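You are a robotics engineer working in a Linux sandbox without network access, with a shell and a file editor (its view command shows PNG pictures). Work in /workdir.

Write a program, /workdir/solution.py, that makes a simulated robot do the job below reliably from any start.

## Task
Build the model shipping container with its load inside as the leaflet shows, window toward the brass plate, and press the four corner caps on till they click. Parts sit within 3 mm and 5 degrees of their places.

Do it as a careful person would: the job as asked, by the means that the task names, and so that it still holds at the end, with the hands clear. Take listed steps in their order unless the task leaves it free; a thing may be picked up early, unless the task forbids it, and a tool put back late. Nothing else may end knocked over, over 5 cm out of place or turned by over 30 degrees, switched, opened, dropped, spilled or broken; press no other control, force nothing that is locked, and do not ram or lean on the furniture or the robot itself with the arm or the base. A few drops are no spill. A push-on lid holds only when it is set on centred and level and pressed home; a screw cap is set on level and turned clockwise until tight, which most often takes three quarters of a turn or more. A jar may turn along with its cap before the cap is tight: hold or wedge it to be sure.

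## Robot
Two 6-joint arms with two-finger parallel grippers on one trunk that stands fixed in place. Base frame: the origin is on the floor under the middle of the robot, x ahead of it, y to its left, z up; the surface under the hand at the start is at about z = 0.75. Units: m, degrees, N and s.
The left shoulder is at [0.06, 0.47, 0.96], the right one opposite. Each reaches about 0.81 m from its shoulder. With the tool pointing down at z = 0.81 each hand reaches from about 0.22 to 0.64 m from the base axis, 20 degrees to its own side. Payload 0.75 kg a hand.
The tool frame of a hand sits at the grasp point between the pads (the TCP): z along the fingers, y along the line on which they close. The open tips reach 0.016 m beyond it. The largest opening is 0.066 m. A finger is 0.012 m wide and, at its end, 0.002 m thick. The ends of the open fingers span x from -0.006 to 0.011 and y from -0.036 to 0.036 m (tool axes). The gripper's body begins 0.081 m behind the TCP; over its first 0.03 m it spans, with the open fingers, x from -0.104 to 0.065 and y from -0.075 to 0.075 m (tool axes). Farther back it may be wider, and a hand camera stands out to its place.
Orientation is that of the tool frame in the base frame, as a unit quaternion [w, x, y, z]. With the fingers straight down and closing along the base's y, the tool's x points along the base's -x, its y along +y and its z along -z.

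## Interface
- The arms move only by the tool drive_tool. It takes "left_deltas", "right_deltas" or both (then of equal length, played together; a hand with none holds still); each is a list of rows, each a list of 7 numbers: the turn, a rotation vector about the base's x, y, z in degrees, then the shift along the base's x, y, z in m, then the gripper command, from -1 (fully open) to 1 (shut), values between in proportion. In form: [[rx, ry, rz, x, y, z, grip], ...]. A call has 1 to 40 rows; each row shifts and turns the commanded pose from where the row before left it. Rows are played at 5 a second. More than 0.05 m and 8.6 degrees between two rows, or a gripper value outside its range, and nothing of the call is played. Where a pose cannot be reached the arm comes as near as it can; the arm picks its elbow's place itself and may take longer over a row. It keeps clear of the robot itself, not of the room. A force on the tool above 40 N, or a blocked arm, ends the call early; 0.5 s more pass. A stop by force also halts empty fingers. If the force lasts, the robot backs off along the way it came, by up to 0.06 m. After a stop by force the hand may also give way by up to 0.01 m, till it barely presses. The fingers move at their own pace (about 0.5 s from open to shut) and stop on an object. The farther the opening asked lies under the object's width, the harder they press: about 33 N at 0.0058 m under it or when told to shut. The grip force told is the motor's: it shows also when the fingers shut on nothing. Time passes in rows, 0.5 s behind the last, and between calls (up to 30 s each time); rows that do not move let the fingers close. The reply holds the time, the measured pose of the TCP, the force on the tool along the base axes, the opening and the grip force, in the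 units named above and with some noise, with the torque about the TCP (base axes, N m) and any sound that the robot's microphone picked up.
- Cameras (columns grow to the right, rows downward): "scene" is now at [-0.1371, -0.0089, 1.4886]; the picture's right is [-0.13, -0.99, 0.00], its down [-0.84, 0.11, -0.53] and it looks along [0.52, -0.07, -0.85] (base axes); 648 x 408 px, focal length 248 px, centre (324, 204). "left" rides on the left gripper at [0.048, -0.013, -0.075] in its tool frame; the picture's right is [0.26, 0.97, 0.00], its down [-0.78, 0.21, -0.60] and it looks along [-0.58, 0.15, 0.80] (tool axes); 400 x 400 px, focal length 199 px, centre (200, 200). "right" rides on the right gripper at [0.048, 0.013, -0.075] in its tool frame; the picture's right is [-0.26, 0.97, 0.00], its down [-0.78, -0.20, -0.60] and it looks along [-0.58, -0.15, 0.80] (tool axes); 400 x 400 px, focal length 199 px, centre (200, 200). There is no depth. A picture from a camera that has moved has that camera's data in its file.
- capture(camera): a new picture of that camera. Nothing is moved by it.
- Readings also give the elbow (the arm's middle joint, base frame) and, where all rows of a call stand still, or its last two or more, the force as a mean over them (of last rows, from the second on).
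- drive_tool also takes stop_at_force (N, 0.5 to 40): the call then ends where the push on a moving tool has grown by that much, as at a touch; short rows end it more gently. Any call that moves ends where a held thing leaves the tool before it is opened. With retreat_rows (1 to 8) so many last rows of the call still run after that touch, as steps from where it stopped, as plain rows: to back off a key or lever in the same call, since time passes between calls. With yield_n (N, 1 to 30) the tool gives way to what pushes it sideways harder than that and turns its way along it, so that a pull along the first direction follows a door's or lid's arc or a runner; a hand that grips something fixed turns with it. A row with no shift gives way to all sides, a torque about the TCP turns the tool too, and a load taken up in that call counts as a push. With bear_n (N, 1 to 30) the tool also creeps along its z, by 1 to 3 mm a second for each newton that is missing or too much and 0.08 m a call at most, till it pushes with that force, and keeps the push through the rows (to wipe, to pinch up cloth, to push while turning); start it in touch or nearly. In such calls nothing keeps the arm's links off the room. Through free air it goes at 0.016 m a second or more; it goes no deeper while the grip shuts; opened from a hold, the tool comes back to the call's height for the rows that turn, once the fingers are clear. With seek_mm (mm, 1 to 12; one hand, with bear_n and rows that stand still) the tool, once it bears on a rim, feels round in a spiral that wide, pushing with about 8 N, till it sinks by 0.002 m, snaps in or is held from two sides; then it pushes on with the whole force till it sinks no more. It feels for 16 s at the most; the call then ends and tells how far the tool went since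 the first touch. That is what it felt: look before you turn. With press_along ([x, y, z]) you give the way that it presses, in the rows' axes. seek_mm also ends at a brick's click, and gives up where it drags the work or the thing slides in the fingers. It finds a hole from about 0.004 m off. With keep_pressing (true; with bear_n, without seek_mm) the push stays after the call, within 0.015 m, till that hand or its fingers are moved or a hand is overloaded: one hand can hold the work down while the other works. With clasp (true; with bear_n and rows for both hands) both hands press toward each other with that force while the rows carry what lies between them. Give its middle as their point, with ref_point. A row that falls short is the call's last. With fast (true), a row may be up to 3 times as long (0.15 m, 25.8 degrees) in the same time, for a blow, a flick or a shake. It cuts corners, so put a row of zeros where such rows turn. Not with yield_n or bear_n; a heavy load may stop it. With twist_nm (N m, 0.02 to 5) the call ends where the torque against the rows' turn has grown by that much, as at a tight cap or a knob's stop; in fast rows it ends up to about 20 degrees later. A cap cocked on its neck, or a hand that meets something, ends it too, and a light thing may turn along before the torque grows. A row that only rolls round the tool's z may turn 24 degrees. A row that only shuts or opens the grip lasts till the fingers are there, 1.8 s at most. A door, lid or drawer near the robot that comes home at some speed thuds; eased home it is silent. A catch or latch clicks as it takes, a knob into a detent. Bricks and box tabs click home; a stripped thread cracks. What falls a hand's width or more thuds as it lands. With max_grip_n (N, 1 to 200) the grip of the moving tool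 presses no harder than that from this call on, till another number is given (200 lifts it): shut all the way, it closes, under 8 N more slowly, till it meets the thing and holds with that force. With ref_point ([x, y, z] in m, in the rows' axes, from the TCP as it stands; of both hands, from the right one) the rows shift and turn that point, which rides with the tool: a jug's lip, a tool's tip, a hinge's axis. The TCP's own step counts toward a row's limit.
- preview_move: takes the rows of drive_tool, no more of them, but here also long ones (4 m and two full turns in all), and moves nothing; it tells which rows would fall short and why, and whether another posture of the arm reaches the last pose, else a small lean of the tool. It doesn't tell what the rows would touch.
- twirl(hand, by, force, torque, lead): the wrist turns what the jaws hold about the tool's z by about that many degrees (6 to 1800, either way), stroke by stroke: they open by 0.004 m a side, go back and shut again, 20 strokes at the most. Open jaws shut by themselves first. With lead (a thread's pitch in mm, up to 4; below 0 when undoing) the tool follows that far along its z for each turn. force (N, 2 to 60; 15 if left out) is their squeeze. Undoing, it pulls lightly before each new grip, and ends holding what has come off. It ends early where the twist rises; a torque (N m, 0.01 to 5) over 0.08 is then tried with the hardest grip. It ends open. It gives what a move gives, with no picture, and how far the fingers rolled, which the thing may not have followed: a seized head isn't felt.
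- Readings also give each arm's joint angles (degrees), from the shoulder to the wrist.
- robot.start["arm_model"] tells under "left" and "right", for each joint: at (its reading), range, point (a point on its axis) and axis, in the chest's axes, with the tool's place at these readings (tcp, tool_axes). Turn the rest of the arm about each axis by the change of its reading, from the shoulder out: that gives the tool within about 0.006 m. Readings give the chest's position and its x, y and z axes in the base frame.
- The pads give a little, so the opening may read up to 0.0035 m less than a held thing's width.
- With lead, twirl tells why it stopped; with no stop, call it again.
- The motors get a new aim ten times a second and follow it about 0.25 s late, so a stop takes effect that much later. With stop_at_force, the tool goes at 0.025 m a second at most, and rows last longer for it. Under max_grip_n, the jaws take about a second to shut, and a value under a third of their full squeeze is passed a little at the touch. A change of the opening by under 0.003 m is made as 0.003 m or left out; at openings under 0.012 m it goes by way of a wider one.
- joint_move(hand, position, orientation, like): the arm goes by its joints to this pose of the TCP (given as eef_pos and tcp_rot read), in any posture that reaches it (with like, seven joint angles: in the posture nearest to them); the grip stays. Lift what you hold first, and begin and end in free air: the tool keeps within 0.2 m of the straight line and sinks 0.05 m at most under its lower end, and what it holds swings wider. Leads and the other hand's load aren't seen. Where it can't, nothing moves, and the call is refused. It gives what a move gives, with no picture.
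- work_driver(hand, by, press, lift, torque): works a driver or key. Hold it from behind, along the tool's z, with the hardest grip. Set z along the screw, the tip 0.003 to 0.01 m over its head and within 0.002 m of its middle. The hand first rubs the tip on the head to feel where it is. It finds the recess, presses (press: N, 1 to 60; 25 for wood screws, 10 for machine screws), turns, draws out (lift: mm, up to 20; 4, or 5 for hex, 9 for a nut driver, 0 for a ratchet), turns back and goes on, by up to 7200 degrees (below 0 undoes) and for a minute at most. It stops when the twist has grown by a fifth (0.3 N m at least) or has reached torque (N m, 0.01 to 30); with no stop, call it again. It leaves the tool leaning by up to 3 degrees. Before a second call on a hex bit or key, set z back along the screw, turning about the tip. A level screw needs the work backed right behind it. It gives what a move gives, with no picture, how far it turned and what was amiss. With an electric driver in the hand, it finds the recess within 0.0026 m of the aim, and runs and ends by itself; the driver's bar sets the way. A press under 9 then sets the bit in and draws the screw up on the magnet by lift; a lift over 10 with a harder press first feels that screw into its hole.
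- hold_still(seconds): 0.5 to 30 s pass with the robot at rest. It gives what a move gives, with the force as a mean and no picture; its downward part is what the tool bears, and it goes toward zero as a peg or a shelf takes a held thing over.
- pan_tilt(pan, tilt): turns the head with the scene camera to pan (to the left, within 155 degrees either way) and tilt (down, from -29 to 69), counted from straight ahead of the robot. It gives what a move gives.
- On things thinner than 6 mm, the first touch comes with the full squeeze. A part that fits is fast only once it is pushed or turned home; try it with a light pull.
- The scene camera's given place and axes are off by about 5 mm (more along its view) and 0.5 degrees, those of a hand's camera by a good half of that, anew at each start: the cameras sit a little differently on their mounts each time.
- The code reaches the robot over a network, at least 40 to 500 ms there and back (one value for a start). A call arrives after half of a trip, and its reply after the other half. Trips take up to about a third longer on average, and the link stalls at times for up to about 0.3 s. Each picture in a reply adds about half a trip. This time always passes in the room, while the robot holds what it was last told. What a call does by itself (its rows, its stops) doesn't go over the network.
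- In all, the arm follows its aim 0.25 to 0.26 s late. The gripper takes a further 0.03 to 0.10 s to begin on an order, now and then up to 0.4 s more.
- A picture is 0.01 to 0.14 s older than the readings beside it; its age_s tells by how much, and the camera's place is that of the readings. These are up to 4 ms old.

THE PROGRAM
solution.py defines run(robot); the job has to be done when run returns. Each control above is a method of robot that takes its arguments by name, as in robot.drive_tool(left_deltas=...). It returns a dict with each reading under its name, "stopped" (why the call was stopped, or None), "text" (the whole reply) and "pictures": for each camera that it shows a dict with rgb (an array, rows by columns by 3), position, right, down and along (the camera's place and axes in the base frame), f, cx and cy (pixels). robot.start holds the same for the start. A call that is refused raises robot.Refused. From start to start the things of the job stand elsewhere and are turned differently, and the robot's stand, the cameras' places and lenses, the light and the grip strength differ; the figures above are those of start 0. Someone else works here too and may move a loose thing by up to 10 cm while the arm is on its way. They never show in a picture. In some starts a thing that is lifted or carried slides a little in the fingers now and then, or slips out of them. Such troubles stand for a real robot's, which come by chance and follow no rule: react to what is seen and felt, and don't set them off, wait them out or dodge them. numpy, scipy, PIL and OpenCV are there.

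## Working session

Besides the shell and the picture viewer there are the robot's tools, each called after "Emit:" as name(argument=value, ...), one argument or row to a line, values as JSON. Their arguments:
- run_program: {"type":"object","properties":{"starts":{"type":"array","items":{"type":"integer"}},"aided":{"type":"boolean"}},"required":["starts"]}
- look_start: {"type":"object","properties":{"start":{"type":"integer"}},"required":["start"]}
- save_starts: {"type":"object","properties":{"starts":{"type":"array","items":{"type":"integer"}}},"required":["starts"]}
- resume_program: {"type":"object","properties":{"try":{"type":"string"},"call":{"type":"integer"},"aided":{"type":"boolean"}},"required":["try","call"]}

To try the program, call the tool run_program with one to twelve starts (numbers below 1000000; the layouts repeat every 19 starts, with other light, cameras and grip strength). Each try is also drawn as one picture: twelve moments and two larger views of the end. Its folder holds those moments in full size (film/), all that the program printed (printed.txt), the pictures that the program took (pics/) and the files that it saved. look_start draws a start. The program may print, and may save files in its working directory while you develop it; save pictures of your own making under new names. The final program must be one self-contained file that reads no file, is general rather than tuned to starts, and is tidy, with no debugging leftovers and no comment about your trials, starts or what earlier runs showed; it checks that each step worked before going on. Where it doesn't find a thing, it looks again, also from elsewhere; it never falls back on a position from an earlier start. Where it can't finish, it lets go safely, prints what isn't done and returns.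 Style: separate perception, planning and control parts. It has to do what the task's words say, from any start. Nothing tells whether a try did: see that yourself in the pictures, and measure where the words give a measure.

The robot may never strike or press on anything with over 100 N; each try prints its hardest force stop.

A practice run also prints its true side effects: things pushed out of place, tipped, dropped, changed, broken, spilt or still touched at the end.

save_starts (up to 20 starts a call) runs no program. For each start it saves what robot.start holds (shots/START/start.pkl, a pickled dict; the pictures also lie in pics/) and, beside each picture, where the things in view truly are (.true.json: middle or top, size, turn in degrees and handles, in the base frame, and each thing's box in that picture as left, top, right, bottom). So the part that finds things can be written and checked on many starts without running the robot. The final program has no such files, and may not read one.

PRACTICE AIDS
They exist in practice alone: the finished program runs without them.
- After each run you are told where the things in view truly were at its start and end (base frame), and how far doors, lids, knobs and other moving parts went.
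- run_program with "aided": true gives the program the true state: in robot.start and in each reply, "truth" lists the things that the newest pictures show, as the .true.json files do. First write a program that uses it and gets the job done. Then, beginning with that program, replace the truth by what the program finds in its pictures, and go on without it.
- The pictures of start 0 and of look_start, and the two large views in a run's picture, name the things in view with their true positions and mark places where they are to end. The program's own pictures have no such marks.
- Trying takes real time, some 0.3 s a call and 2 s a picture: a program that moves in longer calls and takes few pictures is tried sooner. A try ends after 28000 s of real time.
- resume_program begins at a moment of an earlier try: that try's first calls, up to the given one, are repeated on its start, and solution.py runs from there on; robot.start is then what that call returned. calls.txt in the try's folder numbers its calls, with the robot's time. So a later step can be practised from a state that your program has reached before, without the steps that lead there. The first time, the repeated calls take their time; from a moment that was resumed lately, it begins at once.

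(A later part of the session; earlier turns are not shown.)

```bash
cd /workdir; wc -l src/*; cat build.sh
```

```text
   125 src/00_head.py
   167 src/10_shape.py
    81 src/20_kit.py
    95 src/30_arm.py
   241 src/40_belief.py
   227 src/50_picture.py
   112 src/55_search.py
   157 src/60_sight.py
   232 src/65_find.py
   172 src/70_space.py
   223 src/75_grasp.py
   210 src/78_slide.py
   224 src/80_move.py
   335 src/85_scout.py
   366 src/90_fit.py
   158 src/95_job.py
  3125 total
#!/bin/bash
# build.sh        -> lib.py (for offline work);  build.sh dev -> solution.py with recorder;  build.sh final -> clean solution.py
cd /workdir; cat src/[0-9]*.py > lib.py
if [ "$1" = dev ]; then cat lib.py dev_tail.py > solution.py; fi
if [ "$1" = final ]; then cp lib.py solution.py; fi
```

```bash
cd /workdir; cat src/85_scout.py; cat src/95_job.py
```

```text
# ======================================================================================
# Control: looking
# ======================================================================================

class Scout:
    """Moves the cameras to where they tell most, and keeps track of the things.

    usual: how well the model fits the pictures of each hand when it is where it is thought to be.
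    """

    PATCH = np.mgrid[-0.06:0.07:0.03, -0.06:0.07:0.03, 0:0.05:0.04].reshape(3, -1).T

    def __init__(self, link, space, arms):
        self.link, self.space, self.arms, self.belief = link, space, arms, space.belief
        self.sight = Sight(self.belief)
        self.finder, self.viewer = Finder(self.sight), Viewer(space)
        self.plinth, self.brass = self.belief.add(PLINTH, np.eye(4), np.zeros(6)), 0
        self.head_angles, self.strictness, self.usual = [(0, 55), (-12, 50), (12, 50)], 1.0, {}

    def hand_for(self, point):
        return self.belief.hands["left" if point[1] > -0.03 else "right"]

    def snap(self, hand):
        return self.sight.picture(self.link.capture(hand.name), hand)

    def go_and_look(self, hand, target, points, distances, **wishes):
        """Takes a hand to the best place to see the points from."""
        sample = Picture(self.link.lenses[hand.name], hand.camera, hand)
        self.arms[hand].travel(self.viewer.choose(sample, target, points, distances, **wishes))

    def clear(self, hand):
        """Parks a hand, unless it holds something. The other one goes first if it hangs over it."""
        other = self.belief.other(hand)
        offset = (other.pose - hand.pose)[:3, 3]
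        if not self.belief.held(hand):
            if offset[2] > 0 and norm(offset) < 0.3 and not self.belief.held(other):
                with contextlib.suppress(Trouble):
                    self.arms[other].park()
            self.arms[hand].park()

    def view(self, hand, target, points, distances, **wishes):
        """A picture from the best place to see the points from, by the other hand if that one is not free."""
        hand = self.belief.other(hand) if self.belief.held(hand) else hand
        self.clear(self.belief.other(hand))
        self.go_and_look(hand, target, points, distances, **wishes)
        return self.snap(hand)

    def overview(self):
        """A picture of the whole table, each from a slightly different angle."""
        for hand in self.arms:
            self.clear(hand)
        pan, tilt = self.head_angles.pop(0)
        self.head_angles.append((pan, tilt))
        self.link.call("pan_tilt", pan=pan, tilt=tilt)
        return self.sight.picture(self.link.capture("scene"))

    def model(self):
        return [self.plinth] + [thing for thing in self.belief.things if thing.parent is self.plinth and thing.sure]

    def model_fit(self, traces):
        """How well the traces of a picture bear out the model, and by how many points."""
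        traces, back = [traces[thing] for thing in self.model() if thing in traces], inverse(self.plinth.pose)
        if not traces:
            return 0, 0
        tangents = np.vstack([trace.tangents @ (back @ trace.thing.pose)[:3, :3].T for trace in traces])
        return balanced_mean(np.concatenate([trace.hits for trace in traces]), tangents), len(tangents)

    def view_plinth(self, hand, **wishes):
        place = self.plinth.pose
        return self.view(hand, apply(place, Z * 30 * MM), apply(place, PLINTH.sketches[60][0][:, 0]), (0.19, 0.23),
                         high=True, **wishes)

    def spot_plinth(self, picture):
        """Takes the plinth to be where a search of the whole picture finds it, turned as little as may be."""
        found = min(self.finder.plinth(picture) @ PLINTH.turns, key=lambda place: norm(place - self.plinth.pose))
        self.belief.put(self.plinth, None, found, spread(0.03, 0, 0, 0.3))

    def measure_model(self, picture):
        """Whether a picture shows the whole model. If that is not clearly where it was, it is searched for."""
        best, state = 0.8 * self.usual[picture.hand], None
        for look, doubt in (None, 0.02), (None, 0.25), (lambda: picture, 1), (self.overview, 1):
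            with self.belief.trial():
                if look:
                    self.spot_plinth(look())
                self.belief.loosen(self.plinth, doubt * spread(0, 3, 10, 0))
                with self.sight.being_strict():
                    fit, count = self.model_fit(self.sight.observe(picture, self.model()))
                if fit > best and count > 150:
                    best, state = fit, self.belief.save()
            if best > 0.9 * self.usual[picture.hand]:
                break
        if state:
            self.belief.restore(state)
        return bool(state)

    def locate_plinth(self, hand):
        """Measures the model anew."""
        for roll in 0, 60, -60, 0:
            with contextlib.suppress(Trouble):
                if self.measure_model(self.view_plinth(hand, near=np.eye(6)[5] * roll * DEG if roll else None)):
                    return
            hand = self.belief.other(hand)
        raise Trouble("the plinth is not to be made out")

    def calibrate(self, hand):
        """Looks at the plinth with the wrist turned in several ways, which tells the errors of the arm.

        If the pictures do not all agree in the end, the plinth is searched for and it begins again.
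        """
        for bar in 0.72, 0.68, 0.64, 0.6, 0.56:
            pictures, saved = [], self.belief.save()
            for forearm, roll in (0, 0), (-35, -70), (35, -30), (35, 90), (-35, 40):
                joints = np.array([0, 0, 0, forearm, 0, roll]) * DEG
                pictures.append(self.view_plinth(hand, earlier=pictures, near=joints))
                if self.sight.refine(self.plinth, pictures[-1:]) < Sight.GOOD:
                    break
            with self.belief.trial():
                fits = [self.sight.refine(self.plinth, [picture]) for picture in pictures]
            note("calibration", np.array(fits))
            if len(fits) == 5 and min(fits) > bar:
                self.usual[hand] = np.mean(fits)
                self.brass += sum(self.finder.brass_side(self.plinth, picture) for picture in pictures)
                return pictures
            self.belief.restore(saved)
            self.glimpse_plinth()
        raise Trouble(f"the {hand.name} camera does not make out the plinth")

    def glimpse_plinth(self):
        """Finds the plinth in a picture of the whole table, and gives that."""
        picture = self.overview()
        self.spot_plinth(picture)
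        self.belief.loosen(self.plinth, spread(0, 1.5, 8, 0))
        self.sight.observe(picture)
        return picture

    def sweep(self, spots, earlier=()):
        """Pictures of the table around the spots, as far as they can be had."""
        pictures = []
        for spot in spots:
            with contextlib.suppress(Trouble):
                pictures.append(self.view(self.hand_for(spot), spot, spot + self.PATCH, (0.16, 0.2), high=True,
                                          earlier=[*earlier, *pictures]))
                self.sight.observe(pictures[-1])
        return pictures

    def survey(self):
        """Finds the plinth, calibrates both arms on it, and finds the boards and the parts."""
        for arm in self.arms.values():
            arm.jump(arm.home)
        pictures = [self.glimpse_plinth()]
        centre = self.plinth.middle
        self.space.zones.append(Fixture(LEAFLET, pose((centre[0] - 0.04, centre[1], TABLE))))
        for name, side in SIDES.items():
            pictures += self.calibrate(self.belief.hands[name])
            steps = np.array([(-7, -9), (7, -9), (7, 0), (7, 8), (-7, 8), (-7, 0)]) * (0.01, 0.01 * side)
            pictures += self.sweep(self.finder.wood_middle(pictures[0], centre, side) + np.c_[steps, [30 * MM] * 6])
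        self.face_brass_plate()
        self.find_all(pictures, centre)

    def face_brass_plate(self):
        """Turns the plinth's frame so that the brass plate is on its -y side."""
        for hand, side in itertools.product(self.arms, (-1, 1)):
            if abs(self.brass) < 1.5:
                face = apply(self.plinth.pose, np.array([(x, 67 * side, 6) for x in range(-100, 101, 20)]) * MM)
                with contextlib.suppress(Trouble):
                    picture = self.view(hand, face[5], face, (0.16, 0.2, 0.24), facing=[self.plinth.pose[:3, 1]],
                                        high=True)
                    self.track_plinth(picture)
                    self.brass += self.finder.brass_side(self.plinth, picture)
        note("brass", self.brass)
        if abs(self.brass) < 1.5:
            raise Trouble("the brass plate is nowhere to be seen")
        if self.brass > 0:
            self.belief.reframe(self.plinth, PLINTH.turns[1])

    def find_all(self, pictures, centre):
        area = Finder.AREA[::3]
        for side in SIDES.values():
            near = (np.abs(area[:, :2] - centre[:2] - (-0.04, 0.3 * side)) < (0.13, 0.14)).all(1)
            self.finder.find(pictures, BOARD, 1, area[near])
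        self.finder.outline_table(pictures)
        for kind in PARTS:
            for thing in self.finder.find(pictures, kind, kind.count, self.finder.area()):
                thing.sure = self.convincing(thing) and tilt_of(thing.pose) < 8 * DEG
        for thing in [thing for thing in self.belief.things if thing.kind in PARTS and not self.convincing(thing)]:
            self.refind(thing)
        for kind in PARTS:
            while len(self.belief.all(kind)) < kind.count and self.search(kind):
                pass
        racked = [thing for thing in self.belief.things if thing.kind in WALLS + (POST,) and thing.pose[2, 2] > 0.9]
        self.belief.fixtures += [Fixture(thing.kind.rack, thing.pose) for thing in racked]

    @staticmethod
    def convincing(thing):
        return thing is not None and thing.worth > (1.25 if thing.kind in WALLS else 1.45)

    def haunts(self, kind, near):
        """Groups of spots to look at for a thing: near the point given, where its colour shows, and everywhere."""
        if near is not None:
            yield np.r_[near[:2], TABLE + 20 * MM] + np.array([(-4, 0, 0), (3, 5, 0), (3, -5, 0)]) * 0.01
        scene = self.overview()
        self.sight.observe(scene)
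        yield from self.finder.hints(scene, kind, 3)[:, None] + np.array([(-2, 0, 0), (2, 0, 0)]) * 0.01
        spots = np.mgrid[0.3:0.62:0.14, -0.56:0.6:0.14, 0:1].reshape(3, -1).T + Z * (TABLE + 20 * MM)
        spots = spots[self.belief.table_room(spots) > -30 * MM]
        rows = [spots[spots[:, 1] == y] for y in np.unique(spots[:, 1])]
        yield from sorted(rows, key=lambda row: abs(row[0, 1] - (0 if near is None else near[1])))

    def search(self, kind, near=None, doubtful=None):
        """Looks for one more thing of that kind. If none is convincing, the best of the doubtful ones is taken."""
        earlier = []
        for spots in self.haunts(kind, near):
            pictures = self.sweep(spots)
            found = self.finder.find(pictures + earlier, kind, 1, self.finder.area(spots, 0.14))
            thing, earlier = self.inspect(found[0]) if found else None, pictures
            if self.convincing(thing):
                return thing
            if thing:
                self.belief.remove(thing)
                doubtful = max(thing, doubtful or thing, key=lambda thing: thing.worth)
        if doubtful:
            return self.inspect(self.belief.add(kind, doubtful.pose, spread(2, 2, 1.5, 1.5)))
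        return None

    def inspect(self, thing):
        """Finds a loose part anew from close by. Gives None if it is not about there."""
        kind, middle, pictures = thing.kind, thing.middle, []
        points, distances = apply(thing.pose, kind.sketches[60][0][:, 0]), np.array([0.07, 0.1]) + kind.shape.radius
        for facing in [thing.pose[:3, 2]], None, [X, Y]:
            with contextlib.suppress(Trouble):
                pictures.append(self.view(self.hand_for(middle), middle, points, distances, earlier=pictures,
                                          facing=facing))
                self.sight.observe(pictures[-1], [other for other in self.belief.things if other is not thing])
        self.belief.remove(thing)
        for found in self.finder.find(pictures, kind, 1, self.finder.area(middle[None], 0.11), askew=True):
            found.sure = norm(found.middle - middle) < 50 * MM
            return found
        return None

    def refind(self, thing):
        """Finds a loose part anew: first from close by, and if it is not there, farther and farther around."""
        found = self.inspect(thing)
        if self.convincing(found):
            return found
        if found:
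            self.belief.remove(found)
        return self.search(thing.kind, thing.middle, found)

    def confirm(self, thing, hand):
        """Measures a part that is about to be taken. False if it is not about where it was.

        Less is asked of the fit each time that it has fallen short.
        """
        picture, tipped = self.snap(hand), tilt_of(thing.pose) > 4 * DEG or thing.kind in WALLS
        self.belief.loosen(thing, spread(2 * tipped, 3, 3, 1 * tipped), pose(thing.middle))
        bar = Sight.GOOD + self.strictness * (0.1 if thing.kind in WALLS else 0.28)
        thing.sure = share_fitting([self.sight.observe(picture).get(thing)])[0] > bar
        self.strictness = 1.0 if thing.sure else self.strictness / 2
        if thing.sure and thing.parent is None:
            self.finder.settle(thing, [picture])
        return thing.sure

    def track_plinth(self, picture):
        """Absorbs a picture of the model, which may have been pushed a little, or moved. Gives the traces."""
        things = [thing for thing in self.belief.things if not isinstance(thing.parent, Hand)]
        usual, outcomes = self.usual[picture.hand], []
        for sigmas, handicap in (spread(0, 0.1, 0.25, 0), 0), (spread(0, 2, 5, 0), 0.06):
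            with self.belief.trial():
                self.belief.loosen(self.plinth, sigmas)
                traces = self.sight.observe(picture, things)
                fit, count = self.model_fit(traces)
                outcomes.append((fit - handicap, count, traces, self.belief.save()))
            if (0.92 * usual - fit) * count < 12:
                break
        note("track", usual, *[np.array(outcome[:2]) for outcome in outcomes]) if len(outcomes) > 1 else 0
        fit, count, traces, state = max(outcomes, key=lambda outcome: outcome[0])
        if (0.78 * usual - fit) * count > 12:
            raise Moved("the model has been moved")
        self.belief.restore(state)
        self.usual[picture.hand] += 0.1 * (fit - usual) * (count > 150)
        for thing, trace in traces.items():
            thing.missed = 0 if trace.fit > Sight.GOOD else thing.missed + (len(trace.points) > 30)
        return traces

    def study(self, thing):
        """Measures a part of the model from two sides. Gives how well the pictures bear it out."""
        points, pictures = apply(thing.pose, thing.kind.sketches[60][0][:, 0]), []
        for _ in range(2):
            pictures.append(self.view(self.hand_for(thing.middle), thing.middle, points, (0.09, 0.13, 0.18),
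                                      earlier=pictures))
            self.track_plinth(pictures[-1])
        return self.sight.reconsider(thing, pictures, pose(thing.middle), (spread(3, 3, 2, 3), spread(1, 1, 1, 1)), 0.15)

    def twist_of(self, post):
        """Looks at a post from above. Gives how far it is twisted on its rod."""
        marks = POST.shape.marks[:, 0]
        points = apply(post.pose, marks[marks[:, 2] > POST.height - 4 * MM])
        self.track_plinth(self.view(self.hand_for(post.middle), points.mean(0), points, (0.07, 0.1, 0.13), facing=[Z]))
        note("twist", post.local[:3, 3], yaw_of(post.local) / DEG, np.sqrt(self.belief.doubt(post, post.parent)[2, 2]) / DEG)
        return abs(yaw_of(post.local))

    def watch(self, thing, eyes):
        """Measures the model and a held part by the cameras of those hands.

        The part may have slid in the fingers, and then it may hide what should be seen of the model.
        """
        pictures = [self.snap(hand) for hand in eyes]
        refit = functools.partial(self.sight.reconsider, thing, pictures, thing.parent.pose @ pose(PADS),
                                  (SLIDE, 1.5 * CREEP), 0.2 / len(eyes))
        for picture in pictures:
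            try:
                self.track_plinth(picture)
            except Moved:
                refit()
                self.track_plinth(picture)
        refit()

    def post_lookout(self, thing):
        """Puts the free hand where it sees what matters of a held part. Gives the hands that see the part."""
        holder, marks = thing.parent, thing.shape.marks[:, 0]
        points, ends = apply(thing.pose, marks), np.abs(marks[:, 0]) > thing.shape.high[0] - 15 * MM
        if thing.kind in WALLS + (ROOF,):
            points, facing = points[ends] - 12 * MM * Z, [thing.pose[:3, 1]] if thing.kind in WALLS else None
        else:
            points = points[points[:, 2] < points[:, 2].min() + 10 * MM]
            facing = [holder.pose[:3, 1], 0.8 * np.cross(holder.pose[:3, 1], Z)]
        points = points[::len(points) // 40 + 1]
        try:
            self.go_and_look(self.belief.other(holder), points.mean(0), points, (0.09, 0.13, 0.17, 0.22, 0.28, 0.35),
                             facing=facing)
        except Trouble:
            return [holder]
        return [holder, self.belief.other(holder)]


# ======================================================================================
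# The job
# ======================================================================================

class Job:
    """Works through the leaflet."""

    ROUNDS, TROUBLES, FAILURES = 16, 5, 3

    def __init__(self, robot):
        self.belief = Belief()
        self.link, space = Link(robot, self.belief), Space(self.belief)
        self.arms = {hand: Arm(self.link, space, hand) for hand in self.belief.hands.values()}
        self.scout, self.planner = Scout(self.link, space, self.arms), Planner(space)
        self.fitter, self.steps, self.stand = Fitter(self.scout, self.planner), [], np.zeros(3)

    @property
    def seats(self):
        return [seat for step in self.steps for seat in step]

    def open_seats(self, kind=None):
        return [seat for seat in self.seats if not seat.part and kind in (None, seat.kind)]

    def spare_parts(self, kind):
        return [thing for thing in self.belief.all(kind) if all(thing is not seat.part for seat in self.seats)]

    def draw_plinth_near(self):
        """Slides the plinth to where both arms reach all of it, unless it still stands there."""
        if norm(self.scout.plinth.middle - self.stand) < 20 * MM:
            return
        for _ in range(8):
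            pull = Slider(self.belief, self.scout.plinth, self.open_seats()).choose(self.planner)
            if pull is None:
                break
            try:
                self.fitter.pull(*pull)
            except Trouble as trouble:
                print(f"While sliding the plinth, {trouble}.")
            self.scout.locate_plinth(pull[0].hand)
        self.stand = self.scout.plinth.middle

    def choose_part(self, seat):
        """The part for a seat: one that lies on the plinth and is in the way, or else the handiest."""
        parts, back = self.spare_parts(seat.kind), inverse(seat.plinth.pose)
        there = [part for part in parts if (np.abs(apply(back, part.middle)) < PLINTH.shape.high)[:2].all()]
        paired = [part for part, other in pair_up(parts, self.open_seats(seat.kind)) if other is seat]
        return (there + paired + parts)[0]

    def advance(self, thing, seat, troubles):
        """Moves a part to its seat, or a stage nearer to it, unless it has fallen into one."""
        depth = 20 * MM if thing.kind in WALLS else 0
        for near in [near for near in self.scout.finder.seats if not near.part and near.meets(thing)]:
            self.belief.reframe(thing, min(thing.kind.turns, key=lambda step: norm(thing.pose @ step - near.place)))
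            seat, depth = near, max((near.mouth - thing.pose)[2, 3], 0)
            if self.link.clicked if thing.kind is CAP else near.takes(thing, 1 + 0.15 * troubles):
                self.fitter.accept(thing, near)
                return
        take, leave = self.planner.plan(thing, Station(thing.pose, thing.kind.turns, depth), seat, 0.7 * troubles)
        note("move", thing.kind.name, take.hand.name, thing.middle, tilt_of(thing.pose) / DEG, leave.station is seat)
        if self.fitter.take(thing, take, leave):
            eyes = self.fitter.deliver(thing, leave.station, leave.opening)
            if leave.station is seat and thing.kind is CAP:
                self.belief.put(thing, seat.plinth, seat.place, spread(1, 1, 0.5, 0.5))
                self.fitter.accept(thing, seat)
            elif leave.station is seat:
                self.fitter.verify(thing, seat, eyes)

    def recover(self, seat):
        """After trouble: frees the hands, measures the model anew, and looks for what was lost."""
        lost = self.fitter.free_hands()
        with contextlib.suppress(Trouble):
            self.scout.locate_plinth(self.scout.hand_for(seat.place[:3, 3]))
        for kind, spot in lost:
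            with contextlib.suppress(Trouble):
                self.scout.search(kind, spot)

    def fill(self, seat):
        """Tries to bring a part into a seat, each time a little differently."""
        troubles = 0
        for _ in range(self.ROUNDS):
            try:
                self.draw_plinth_near()
                if not self.spare_parts(seat.kind) and not self.scout.search(seat.kind):
                    print(f"A {seat.kind.name} is nowhere to be seen.")
                    return
                thing = self.choose_part(seat)
                if thing.sure:
                    self.advance(thing, seat, troubles)
                else:
                    self.scout.refind(thing)
            except Trouble as trouble:
                print(f"Trouble: {trouble}.")
                troubles += 1
                self.recover(seat)
                self.square_posts(seat.guides)
            if seat.part or troubles == self.TROUBLES:
                return

    def review(self):
        """While the model is open, looks again at its parts that the latest pictures did not bear out."""
        for seat in self.seats if self.open_seats(ROOF) else []:
            if seat.part and seat.part.missed > 2:
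                thing, seat.part = seat.part, None
                thing.sure = False
                try:
                    self.fitter.verify(thing, seat, [])
                except Trouble as trouble:
                    print(f"Trouble: {trouble}.")

    def square_posts(self, seats):
        """The walls may have twisted the posts in these seats on their rods."""
        for seat in [seat for seat in seats if seat.kind is POST]:
            for _ in range(2):
                try:
                    self.fitter.square(seat)
                    break
                except Trouble as trouble:
                    print(f"Trouble: {trouble}.")
                    self.recover(seat)

    def prepare(self):
        self.scout.survey()
        self.steps = leaflet(self.scout.plinth)

    def build(self):
        """Fills the seats in their order. One that fails is tried again after the others of its step."""
        failed = []
        for _ in range(2 * len(self.seats)):
            self.scout.finder.seats = next((step for step in self.steps if not all(seat.part for seat in step)), [])
            seat = min((seat for seat in self.scout.finder.seats if not seat.part), key=failed.count, default=None)
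            if seat is None or len(failed) == self.FAILURES:
                return
            if seat.kind is ROOF:
                self.square_posts(self.seats)
            self.fill(seat)
            failed += [] if seat.part else [seat]
            self.review()

    def finish(self):
        """Takes the hands clear and tells what is not done."""
        self.fitter.free_hands()
        for hand in self.arms:
            with contextlib.suppress(Trouble):
                self.scout.clear(hand)
        left = [seat.kind.name for seat in self.open_seats()] if self.steps else ["everything"]
        print("Not done: " + ", ".join(left) + "." if left else "The container is built.")


def run(robot):
    job = Job(robot)
    try:
        job.prepare()
        job.build()
    except Trouble as trouble:
        print(f"Giving up: {trouble}.")
    job.finish()
```

```bash
cd /workdir; cat src/90_fit.py
```

```text
# ======================================================================================
# Control: taking parts and setting them in
# ======================================================================================

class Fitter:
    """Carries out the moves that the planners chose, and checks each."""

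    HOVER = 2.5 * MM
    DIP = 4.5 * MM
    DIPS = 7
    NO_FORCE = np.zeros(3)

    def __init__(self, scout, planner):
        self.scout, self.planner, self.origin = scout, planner, None
        self.link, self.belief, self.arms = scout.link, scout.belief, scout.arms

    def approach(self, touch, place, height, opening):
        """Brings the open hand that high above a grip."""
        arm, tool = self.arms[touch.hand], touch.tool(place)
        if any(map(self.belief.held, self.arms)):
            raise Trouble("a hand is not free")
        self.scout.clear(self.belief.other(touch.hand))
        arm.open(min(opening, touch.hand.opening + 1 * MM))
        arm.travel(touch.hand.joints_for(shifted(tool, way_up(tool) * height)))
        arm.open(opening)

    def grasp(self, touch, place, kind):
        """Goes down around what stands at that place and shuts the fingers on it."""
        arm, tool = self.arms[touch.hand], touch.tool(place)
        up = way_up(tool)
        arm.open(touch.opening)
        height = (touch.hand.pose - tool)[:3, 3] @ up
        arm.settle(shifted(tool, up * height), np.eye(4), spread(2, 2, 2, 4), 2)
        try:
            arm.straight(shifted(tool, up * 4 * MM), 9 * MM)
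            if (touch.hand.pose - tool)[:3, 3] @ up > 9 * MM:
                raise Trouble(f"the fingers do not pass the {kind.name}")
            arm.settle(tool @ pose(PADS), pose(PADS), spread(1.2, 1.2, 1, 1.1), 3)
            arm.shut(kind.squeeze)
            note("shut", touch.hand.opening / MM)
            if not arm.holds(touch.grip.width):
                raise Trouble(f"the fingers missed the {kind.name}")
        except Trouble:
            self.withdraw(touch.hand, touch.opening, height)
            raise

    def withdraw(self, hand, opening, height):
        self.arms[hand].open(opening)
        self.arms[hand].rise(way_up(hand.pose) * height)

    def pull(self, touch, rod, course):
        """Slides the plinth by one of its rods."""
        hand, plinth, foot = touch.hand, self.scout.plinth, pose((rod.real, rod.imag, 0))
        self.approach(touch, course[0], touch.station.lift, touch.opening)
        self.scout.track_plinth(self.scout.snap(hand))
        self.grasp(touch, plinth.pose @ foot, ROD)
        start = hand.pose
        try:
            self.arms[hand].drag([touch.tool(place) @ inverse(touch.tool(course[0])) @ start for place in course])
        finally:
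            shift = (hand.pose - start)[:3, 3] * (1, 1, 0)
            nearest = min(course, key=lambda place: norm((place - course[0])[:3, 3] - shift))
            place = pose(course[0][:3, 3] + shift, nearest[:3, :3])
            self.belief.put(plinth, None, place @ inverse(foot), spread(0.03, 0.1, 0.1, 0.3))
            self.belief.loosen(plinth, spread(0, 7, 3, 0), place)
            self.withdraw(hand, touch.opening, touch.station.lift)

    def take(self, thing, touch, leave):
        """Picks a part up. False if it is not where it was, so that the grip has to be planned anew."""
        hand, before = touch.hand, thing.pose
        self.approach(touch, before, Planner.CLEAR, WIDEST if thing.kind in WALLS else touch.opening)
        if not self.scout.confirm(thing, hand):
            return False
        change = twist_between(touch.tool(before), touch.tool(thing.pose))
        if norm(change[3:]) > 5 * MM or norm(change[:3]) > 7 * DEG:
            return False
        thing.sure, self.origin = False, Station(thing.pose, thing.kind.turns, touch.station.depth)
        self.grasp(touch, thing.pose, thing.kind)
        self.attach(thing, touch, leave)
        self.link.clicked = False
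        self.arms[hand].rise(Z * touch.station.lift)
        return True

    def attach(self, thing, touch, leave):
        """The fingers have centred and squared the part. Its frame is turned to that of where it is to go."""
        hand, grip = touch.hand, touch.grip
        held = inverse(hand.pose) @ thing.pose @ touch.turn @ grip.frame
        held = pose(held[:3, 3] * (1, 0, 1), turn_onto(held[:3, 1], Y) @ held[:3, :3])
        self.belief.put(thing, hand, hand.pose @ held @ inverse(leave.turn @ grip.frame), np.zeros(6))
        self.may_have_slid(thing, 1.5 * CREEP)
        thing.width = grip.width

    def may_have_slid(self, thing, sigmas):
        self.belief.loosen(thing, sigmas, thing.parent.pose @ pose(PADS))

    def headroom(self, thing):
        """How much lower than it is thought to a corner of a held part may hang."""
        tilt = np.sqrt(np.diag(self.belief.doubt(thing, thing.parent))[:2].max())
        return min(2.5 * tilt * thing.shape.radius, 45 * MM)

    def holds(self, thing):
        return isinstance(thing.parent, Hand) and self.arms[thing.parent].holds(thing.width)

    def check_hold(self, thing):
        if not self.holds(thing):
            raise Trouble(f"the {thing.kind.name} has slipped out")

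    @staticmethod
    def height(thing, station):
        return (thing.pose - station.place)[2, 3]

    def deliver(self, thing, station, opening):
        """Sets a held part down, at a second go if need be. Gives the hands that are there to see it."""
        try:
            return self.set_down(thing, station, opening)
        except Trouble as trouble:
            if not self.holds(thing):
                raise
            print(f"Trying again, as {trouble}.")
            self.arms[thing.parent].park()
            self.scout.locate_plinth(thing.parent)
            return self.set_down(thing, station, opening)

    def set_down(self, thing, station, opening):
        """Carries a held part to a station, sets it in and lets go."""
        hand, arm = thing.parent, self.arms[thing.parent]
        eyes = self.line_up(thing, station)
        try:
            if station.depth:
                self.engage(thing, station, eyes)
            if station.depth > 20 * MM:
                eyes = [hand]
                with contextlib.suppress(Trouble):
                    self.scout.clear(self.belief.other(hand))
            if thing.kind is CAP and isinstance(station, Seat):
                self.press(thing, station)
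            else:
                self.lower(thing, station)
                self.centre(thing, station)
        except Trouble:
            self.may_have_slid(thing, SLIDE)
            arm.rise(Z * (station.lift - self.height(thing, station)))
            arm.rise(Z * self.headroom(thing))
            raise
        finally:
            self.may_have_pushed(thing, station)
        self.let_go(thing, station, opening)
        return eyes

    def let_go(self, thing, station, opening):
        """Opens the fingers. The part drops the rest of the way, and one that is askew tips level."""
        hand, height, seated = thing.parent, self.height(thing, station), isinstance(station, Seat)
        self.arms[hand].open(opening)
        place, sigmas = shifted(thing.pose, -Z * height), spread(1.2, 1.5, 0.8, 0.8)
        thing.sure = not seated and np.abs(station.place[2, :3]).max() > 0.999
        if seated:
            place = flat_pose(*thing.middle[:2], place[2, 3], yaw_of(place))
            sigmas = spread(0.3, min(0.4 * MM / thing.shape.high[0] / DEG, 1.5), 0.5, 0.3 + max(height / MM - 2.5, 0))
        elif not thing.sure:
            floor = ground(self.belief, thing.middle[None], thing)[0]
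            place = shifted(thing.kind.resting(levelled(place)), np.r_[thing.middle[:2], floor])
        self.belief.put(thing, station.plinth if seated else None, place, sigmas)
        self.withdraw(hand, opening, Planner.CLEAR)

    def line_up(self, thing, station):
        """Carries a held part to above a station and measures it there. Gives the hands that see it."""
        hand, arm = thing.parent, self.arms[thing.parent]
        for _ in range(4):
            self.check_hold(thing)
            turn_about, headroom = self.planner.best_turn(thing, station), self.headroom(thing)
            if turn_about is None:
                break
            self.belief.reframe(thing, inverse(turn_about))
            self.scout.clear(self.belief.other(hand))
            above = arm.farthest(shifted(station.place, Z * station.lift) @ inverse(thing.local), Z * headroom)
            arm.travel(hand.joints_for(above))
            self.check_hold(thing)
            eyes, goal = self.scout.post_lookout(thing), above @ thing.local
            self.scout.watch(thing, eyes)
            error = twist_between(thing.pose, goal)
            note("lined up", thing.kind.name, len(eyes), error / spread(1, 1, 1, 1), headroom / MM)
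            if norm(error[:3]) < 5 * DEG and norm(error[3:]) < 10 * MM and headroom < 20 * MM:
                return eyes
        raise Trouble(f"the {thing.kind.name} sits badly in the fingers")

    def hover(self, thing, mouth):
        """The pose just above the mouth from which a swing of the shoulder brings the part into it."""
        hand = thing.parent
        above = np.clip((thing.pose - mouth)[2, 3], self.HOVER - 0.5 * MM, self.HOVER + 0.5 * MM)
        joints = self.arms[hand].swung(hand.joints_for(mouth @ inverse(thing.local)), thing.local, -above)
        return hand.pose_at(joints) @ thing.local

    @staticmethod
    def tolerances(thing, station):
        half = thing.shape.high[:2]
        return np.r_[np.minimum(0.9 * MM / half[::-1], 1 * DEG), min(0.3 * station.play[1] / half[0], 1 * DEG),
                     0.45 * station.play, 1 * MM]

    def aim_at(self, thing, station, aim, eyes):
        """Holds a part just above a station's mouth, but for the twist given as the aim. Gives what came of that."""
        tolerances = self.tolerances(thing, station)
        for look in range(3):
            goal = self.hover(thing, nudge(station.mouth, aim))
            error = twist_between(thing.pose, goal)
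            if look and (np.abs(error) < 1.5 * tolerances).all():
                break
            if look and norm(error[:3]) > 6 * DEG:
                raise Trouble(f"the {thing.kind.name} has slid in the fingers")
            self.arms[thing.parent].settle(goal, thing.local, tolerances, 12)
            self.check_hold(thing)
            if look < 2:
                self.scout.watch(thing, eyes)
        if self.height(thing, station) > station.depth + self.HOVER + 3.5 * MM:
            raise Trouble(f"the {thing.kind.name} is caught on something")
        return aim + twist_between(goal, thing.pose)

    def engage(self, thing, station, eyes):
        """Brings a held part into the mouth of a station: aim, dip, and after a miss aim anew."""
        misses = []
        for _ in range(self.DIPS):
            doubt = self.belief.doubt(thing, self.scout.plinth)
            aim = self.aim_at(thing, station, next_aim(thing.kind, station.play, misses, doubt), eyes)
            entered = self.dip(thing, station, eyes)
            if entered.all():
                return
            misses.append((aim, entered))
            note("miss", thing.kind.name, len(misses), aim / spread(1, 1, 1, 1), entered)
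            self.arms[thing.parent].rise(Z * (self.HOVER + 1.5 * MM - self.ends(thing, station).min()))
            self.may_have_slid(thing, CREEP)
            self.may_have_pushed(thing, station)
        raise Trouble(f"the {thing.kind.name} does not go in")

    @staticmethod
    def ends(thing, station):
        """How high above a station's mouth the two ends of a part's underside are."""
        return apply(thing.pose, np.outer((-1, 1), X) * thing.shape.high)[:, 2] - station.mouth[2, 3]

    def dip(self, thing, station, eyes):
        """Sinks a held part into the mouth below it, at a light push or a firmer one. Gives which ends went in.

        A wall sinks even with one end on top of a post, as it tips in the fingers. Only a look tells.
        """
        arm = self.arms[thing.parent]
        for depth in self.DIP, 1.5 * self.DIP:
            arm.swing(thing.local, self.ends(thing, station).mean() + depth, self.NO_FORCE)
            note("dip", thing.kind.name, twist_between(station.mouth, thing.pose) / spread(1, 1, 1, 1))
            sunk = self.ends(thing, station).mean() < -2.2 * MM
            if sunk:
                break
        if not sunk or thing.kind not in WALLS:
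            return np.full(2, sunk)
        arm.straight(shifted(station.mouth, -Z * 8 * MM) @ inverse(thing.local), 3 * MM, self.NO_FORCE)
        note("deeper", twist_between(station.mouth, thing.pose) / spread(1, 1, 1, 1))
        self.may_have_slid(thing, SLIDE / 3)
        self.scout.watch(thing, eyes)
        note("ends", self.ends(thing, station) / MM)
        return self.ends(thing, station) < -3 * MM

    def may_have_pushed(self, thing, station):
        """A wall shifts and twists its posts on their rods."""
        for guide in station.guides if thing.kind in WALLS else []:
            self.belief.loosen(guide.part, spread(0, 2, 0.4, 0))

    def lower(self, thing, station):
        """Goes down till the part rests, or in a recess nearly does, with more force where it binds.

        One that sticks when it is well in may yet fall home once it is let go.
        """
        arm, force, floor = self.arms[thing.parent], 0, 0.8 * MM if station.depth else -1.5 * MM
        while force <= 12 and self.height(thing, station) > floor + 1.3 * MM:
            before = self.height(thing, station)
            goal = before - 35 * MM if before > 40 * MM else floor
            arm.straight(shifted(station.home, Z * goal) @ inverse(thing.local), 6 * MM, -Z * force)
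            note("lower", thing.kind.name, force, twist_between(station.home, thing.pose) / spread(1, 1, 1, 1))
            self.check_hold(thing)
            if not station.depth:
                return
            if norm((thing.pose - station.home)[:2, 3]) > 4 * MM:
                raise Trouble(f"the {thing.kind.name} is pushed off its way")
            if self.height(thing, station) > goal + (5 * MM if goal > floor else 0):
                force += 4
        if self.height(thing, station) > max(3 * MM, station.depth / 2):
            raise Trouble(f"the {thing.kind.name} is stuck")

    def centre(self, thing, station):
        """Brings a part that is all but down into the middle of its play."""
        if isinstance(station, Seat) and thing.kind not in (POST, ROOF):
            if thing.kind in WALLS:
                self.scout.track_plinth(self.scout.snap(thing.parent))
            middle, goal = pose(thing.shape.middle), shifted(station.home, Z * max(self.height(thing, station), 1 * MM))
            self.arms[thing.parent].settle(goal @ middle, thing.local @ middle, 1.3 * self.tolerances(thing, station), 4,
                                           self.NO_FORCE)

    def square(self, seat):
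        """Pushes a post flat against its rod with one finger, till a look shows that it is not twisted."""
        for _ in range(3):
            touch = self.planner.prod(seat)
            hand, arm, end = touch.hand, self.arms[touch.hand], touch.grip.end
            self.approach(touch, seat.home, Planner.CLEAR, Prod.OPENING)
            self.scout.track_plinth(self.scout.snap(hand))
            tool, inward = touch.tool(seat.home), -(seat.home @ touch.turn)[:3, 1]
            arm.straight(tool, 9 * MM)
            arm.settle(tool @ end, end, spread(2, 1.5, 0.8, 2), 3)
            for depth, force in (1 * MM, 0), (2 * MM, 2.5), (-Prod.GAP, 0):
                arm.straight(shifted(tool, inward * (Prod.GAP + depth)), 3 * MM, inward * force)
                note("prod", force, twist_between(seat.home @ touch.turn @ touch.grip.frame, hand.pose @ end)[3:] / MM)
            self.withdraw(hand, Prod.OPENING, Planner.CLEAR)
            self.belief.put(seat.part, seat.plinth, seat.home, spread(0.2, 3, 0.5, 0.2))
            if self.scout.twist_of(seat.part) < 3.5 * DEG:
                return
        raise Trouble("a post stays twisted")

    def press(self, cap, seat):
        """Pushes a held cap down its rod, harder and harder, till it clicks."""
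        for force in 0, 6, 11, 16, 21, 26:
            goal = max(self.height(cap, seat) - (2 if force else 8) * MM, -2 * MM)
            self.arms[cap.parent].straight(shifted(seat.place, Z * goal) @ inverse(cap.local), 4 * MM, -Z * force)
            note("press", force, twist_between(seat.place, cap.pose) / spread(1, 1, 1, 1), self.link.clicked)
            if self.link.clicked:
                return
            self.check_hold(cap)
            if self.height(cap, seat) < -3 * MM:
                break
        raise Trouble("the cap does not click")

    def verify(self, thing, seat, eyes):
        """Looks whether a part sits in its seat: first by the cameras of those hands, then from elsewhere."""
        traces = [self.scout.track_plinth(self.scout.snap(hand)).get(thing) for hand in eyes]
        if share_fitting(traces)[0] < Sight.CLEAR or not seat.takes(thing):
            if self.scout.study(thing) < Sight.GOOD or not seat.takes(thing):
                raise Trouble(f"the {thing.kind.name} does not sit right")
        self.accept(thing, seat)

    def accept(self, thing, seat):
        """Makes a part one of the model."""
        if thing.parent is None:
            self.belief.put(thing, seat.plinth, thing.pose, spread(0.5, 0.5, 0.5, 0.5))
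        seat.part, thing.sure, thing.missed, self.link.clicked = thing, True, 0, False
        self.belief.pin(thing, pose(np.r_[thing.pose[:2, 3], seat.place[2, 3]], rot(Z * yaw_of(thing.pose))),
                        spread(0.3, 1000, 1000, 0.3), seat.plinth)

    def put_away(self, thing):
        """Puts a held part down on a free spot; a wall goes back into its rack if it can."""
        stations = itertools.chain([self.origin] * (thing.kind in WALLS), self.planner.anywhere(thing))
        within_reach = (station for station in stations if self.planner.best_turn(thing, station) is not None)
        for station in itertools.islice(within_reach, 4):
            with contextlib.suppress(Trouble):
                self.deliver(thing, station, min(thing.width + 8 * MM, WIDEST))
            if not self.holds(thing):
                return

    def free_hands(self):
        """Puts down what the hands still hold. Gives the kind and the last place of each part that they lost."""
        lost = []
        for hand in self.arms:
            thing = self.belief.held(hand)
            if thing and self.holds(thing):
                self.put_away(thing)
            if thing and thing.parent is hand and not self.holds(thing):
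                lost.append((thing.kind, thing.middle))
                self.belief.remove(thing)
                with contextlib.suppress(Trouble):
                    self.withdraw(hand, min(thing.width + 6 * MM, WIDEST), Planner.CLEAR)
        return lost
```

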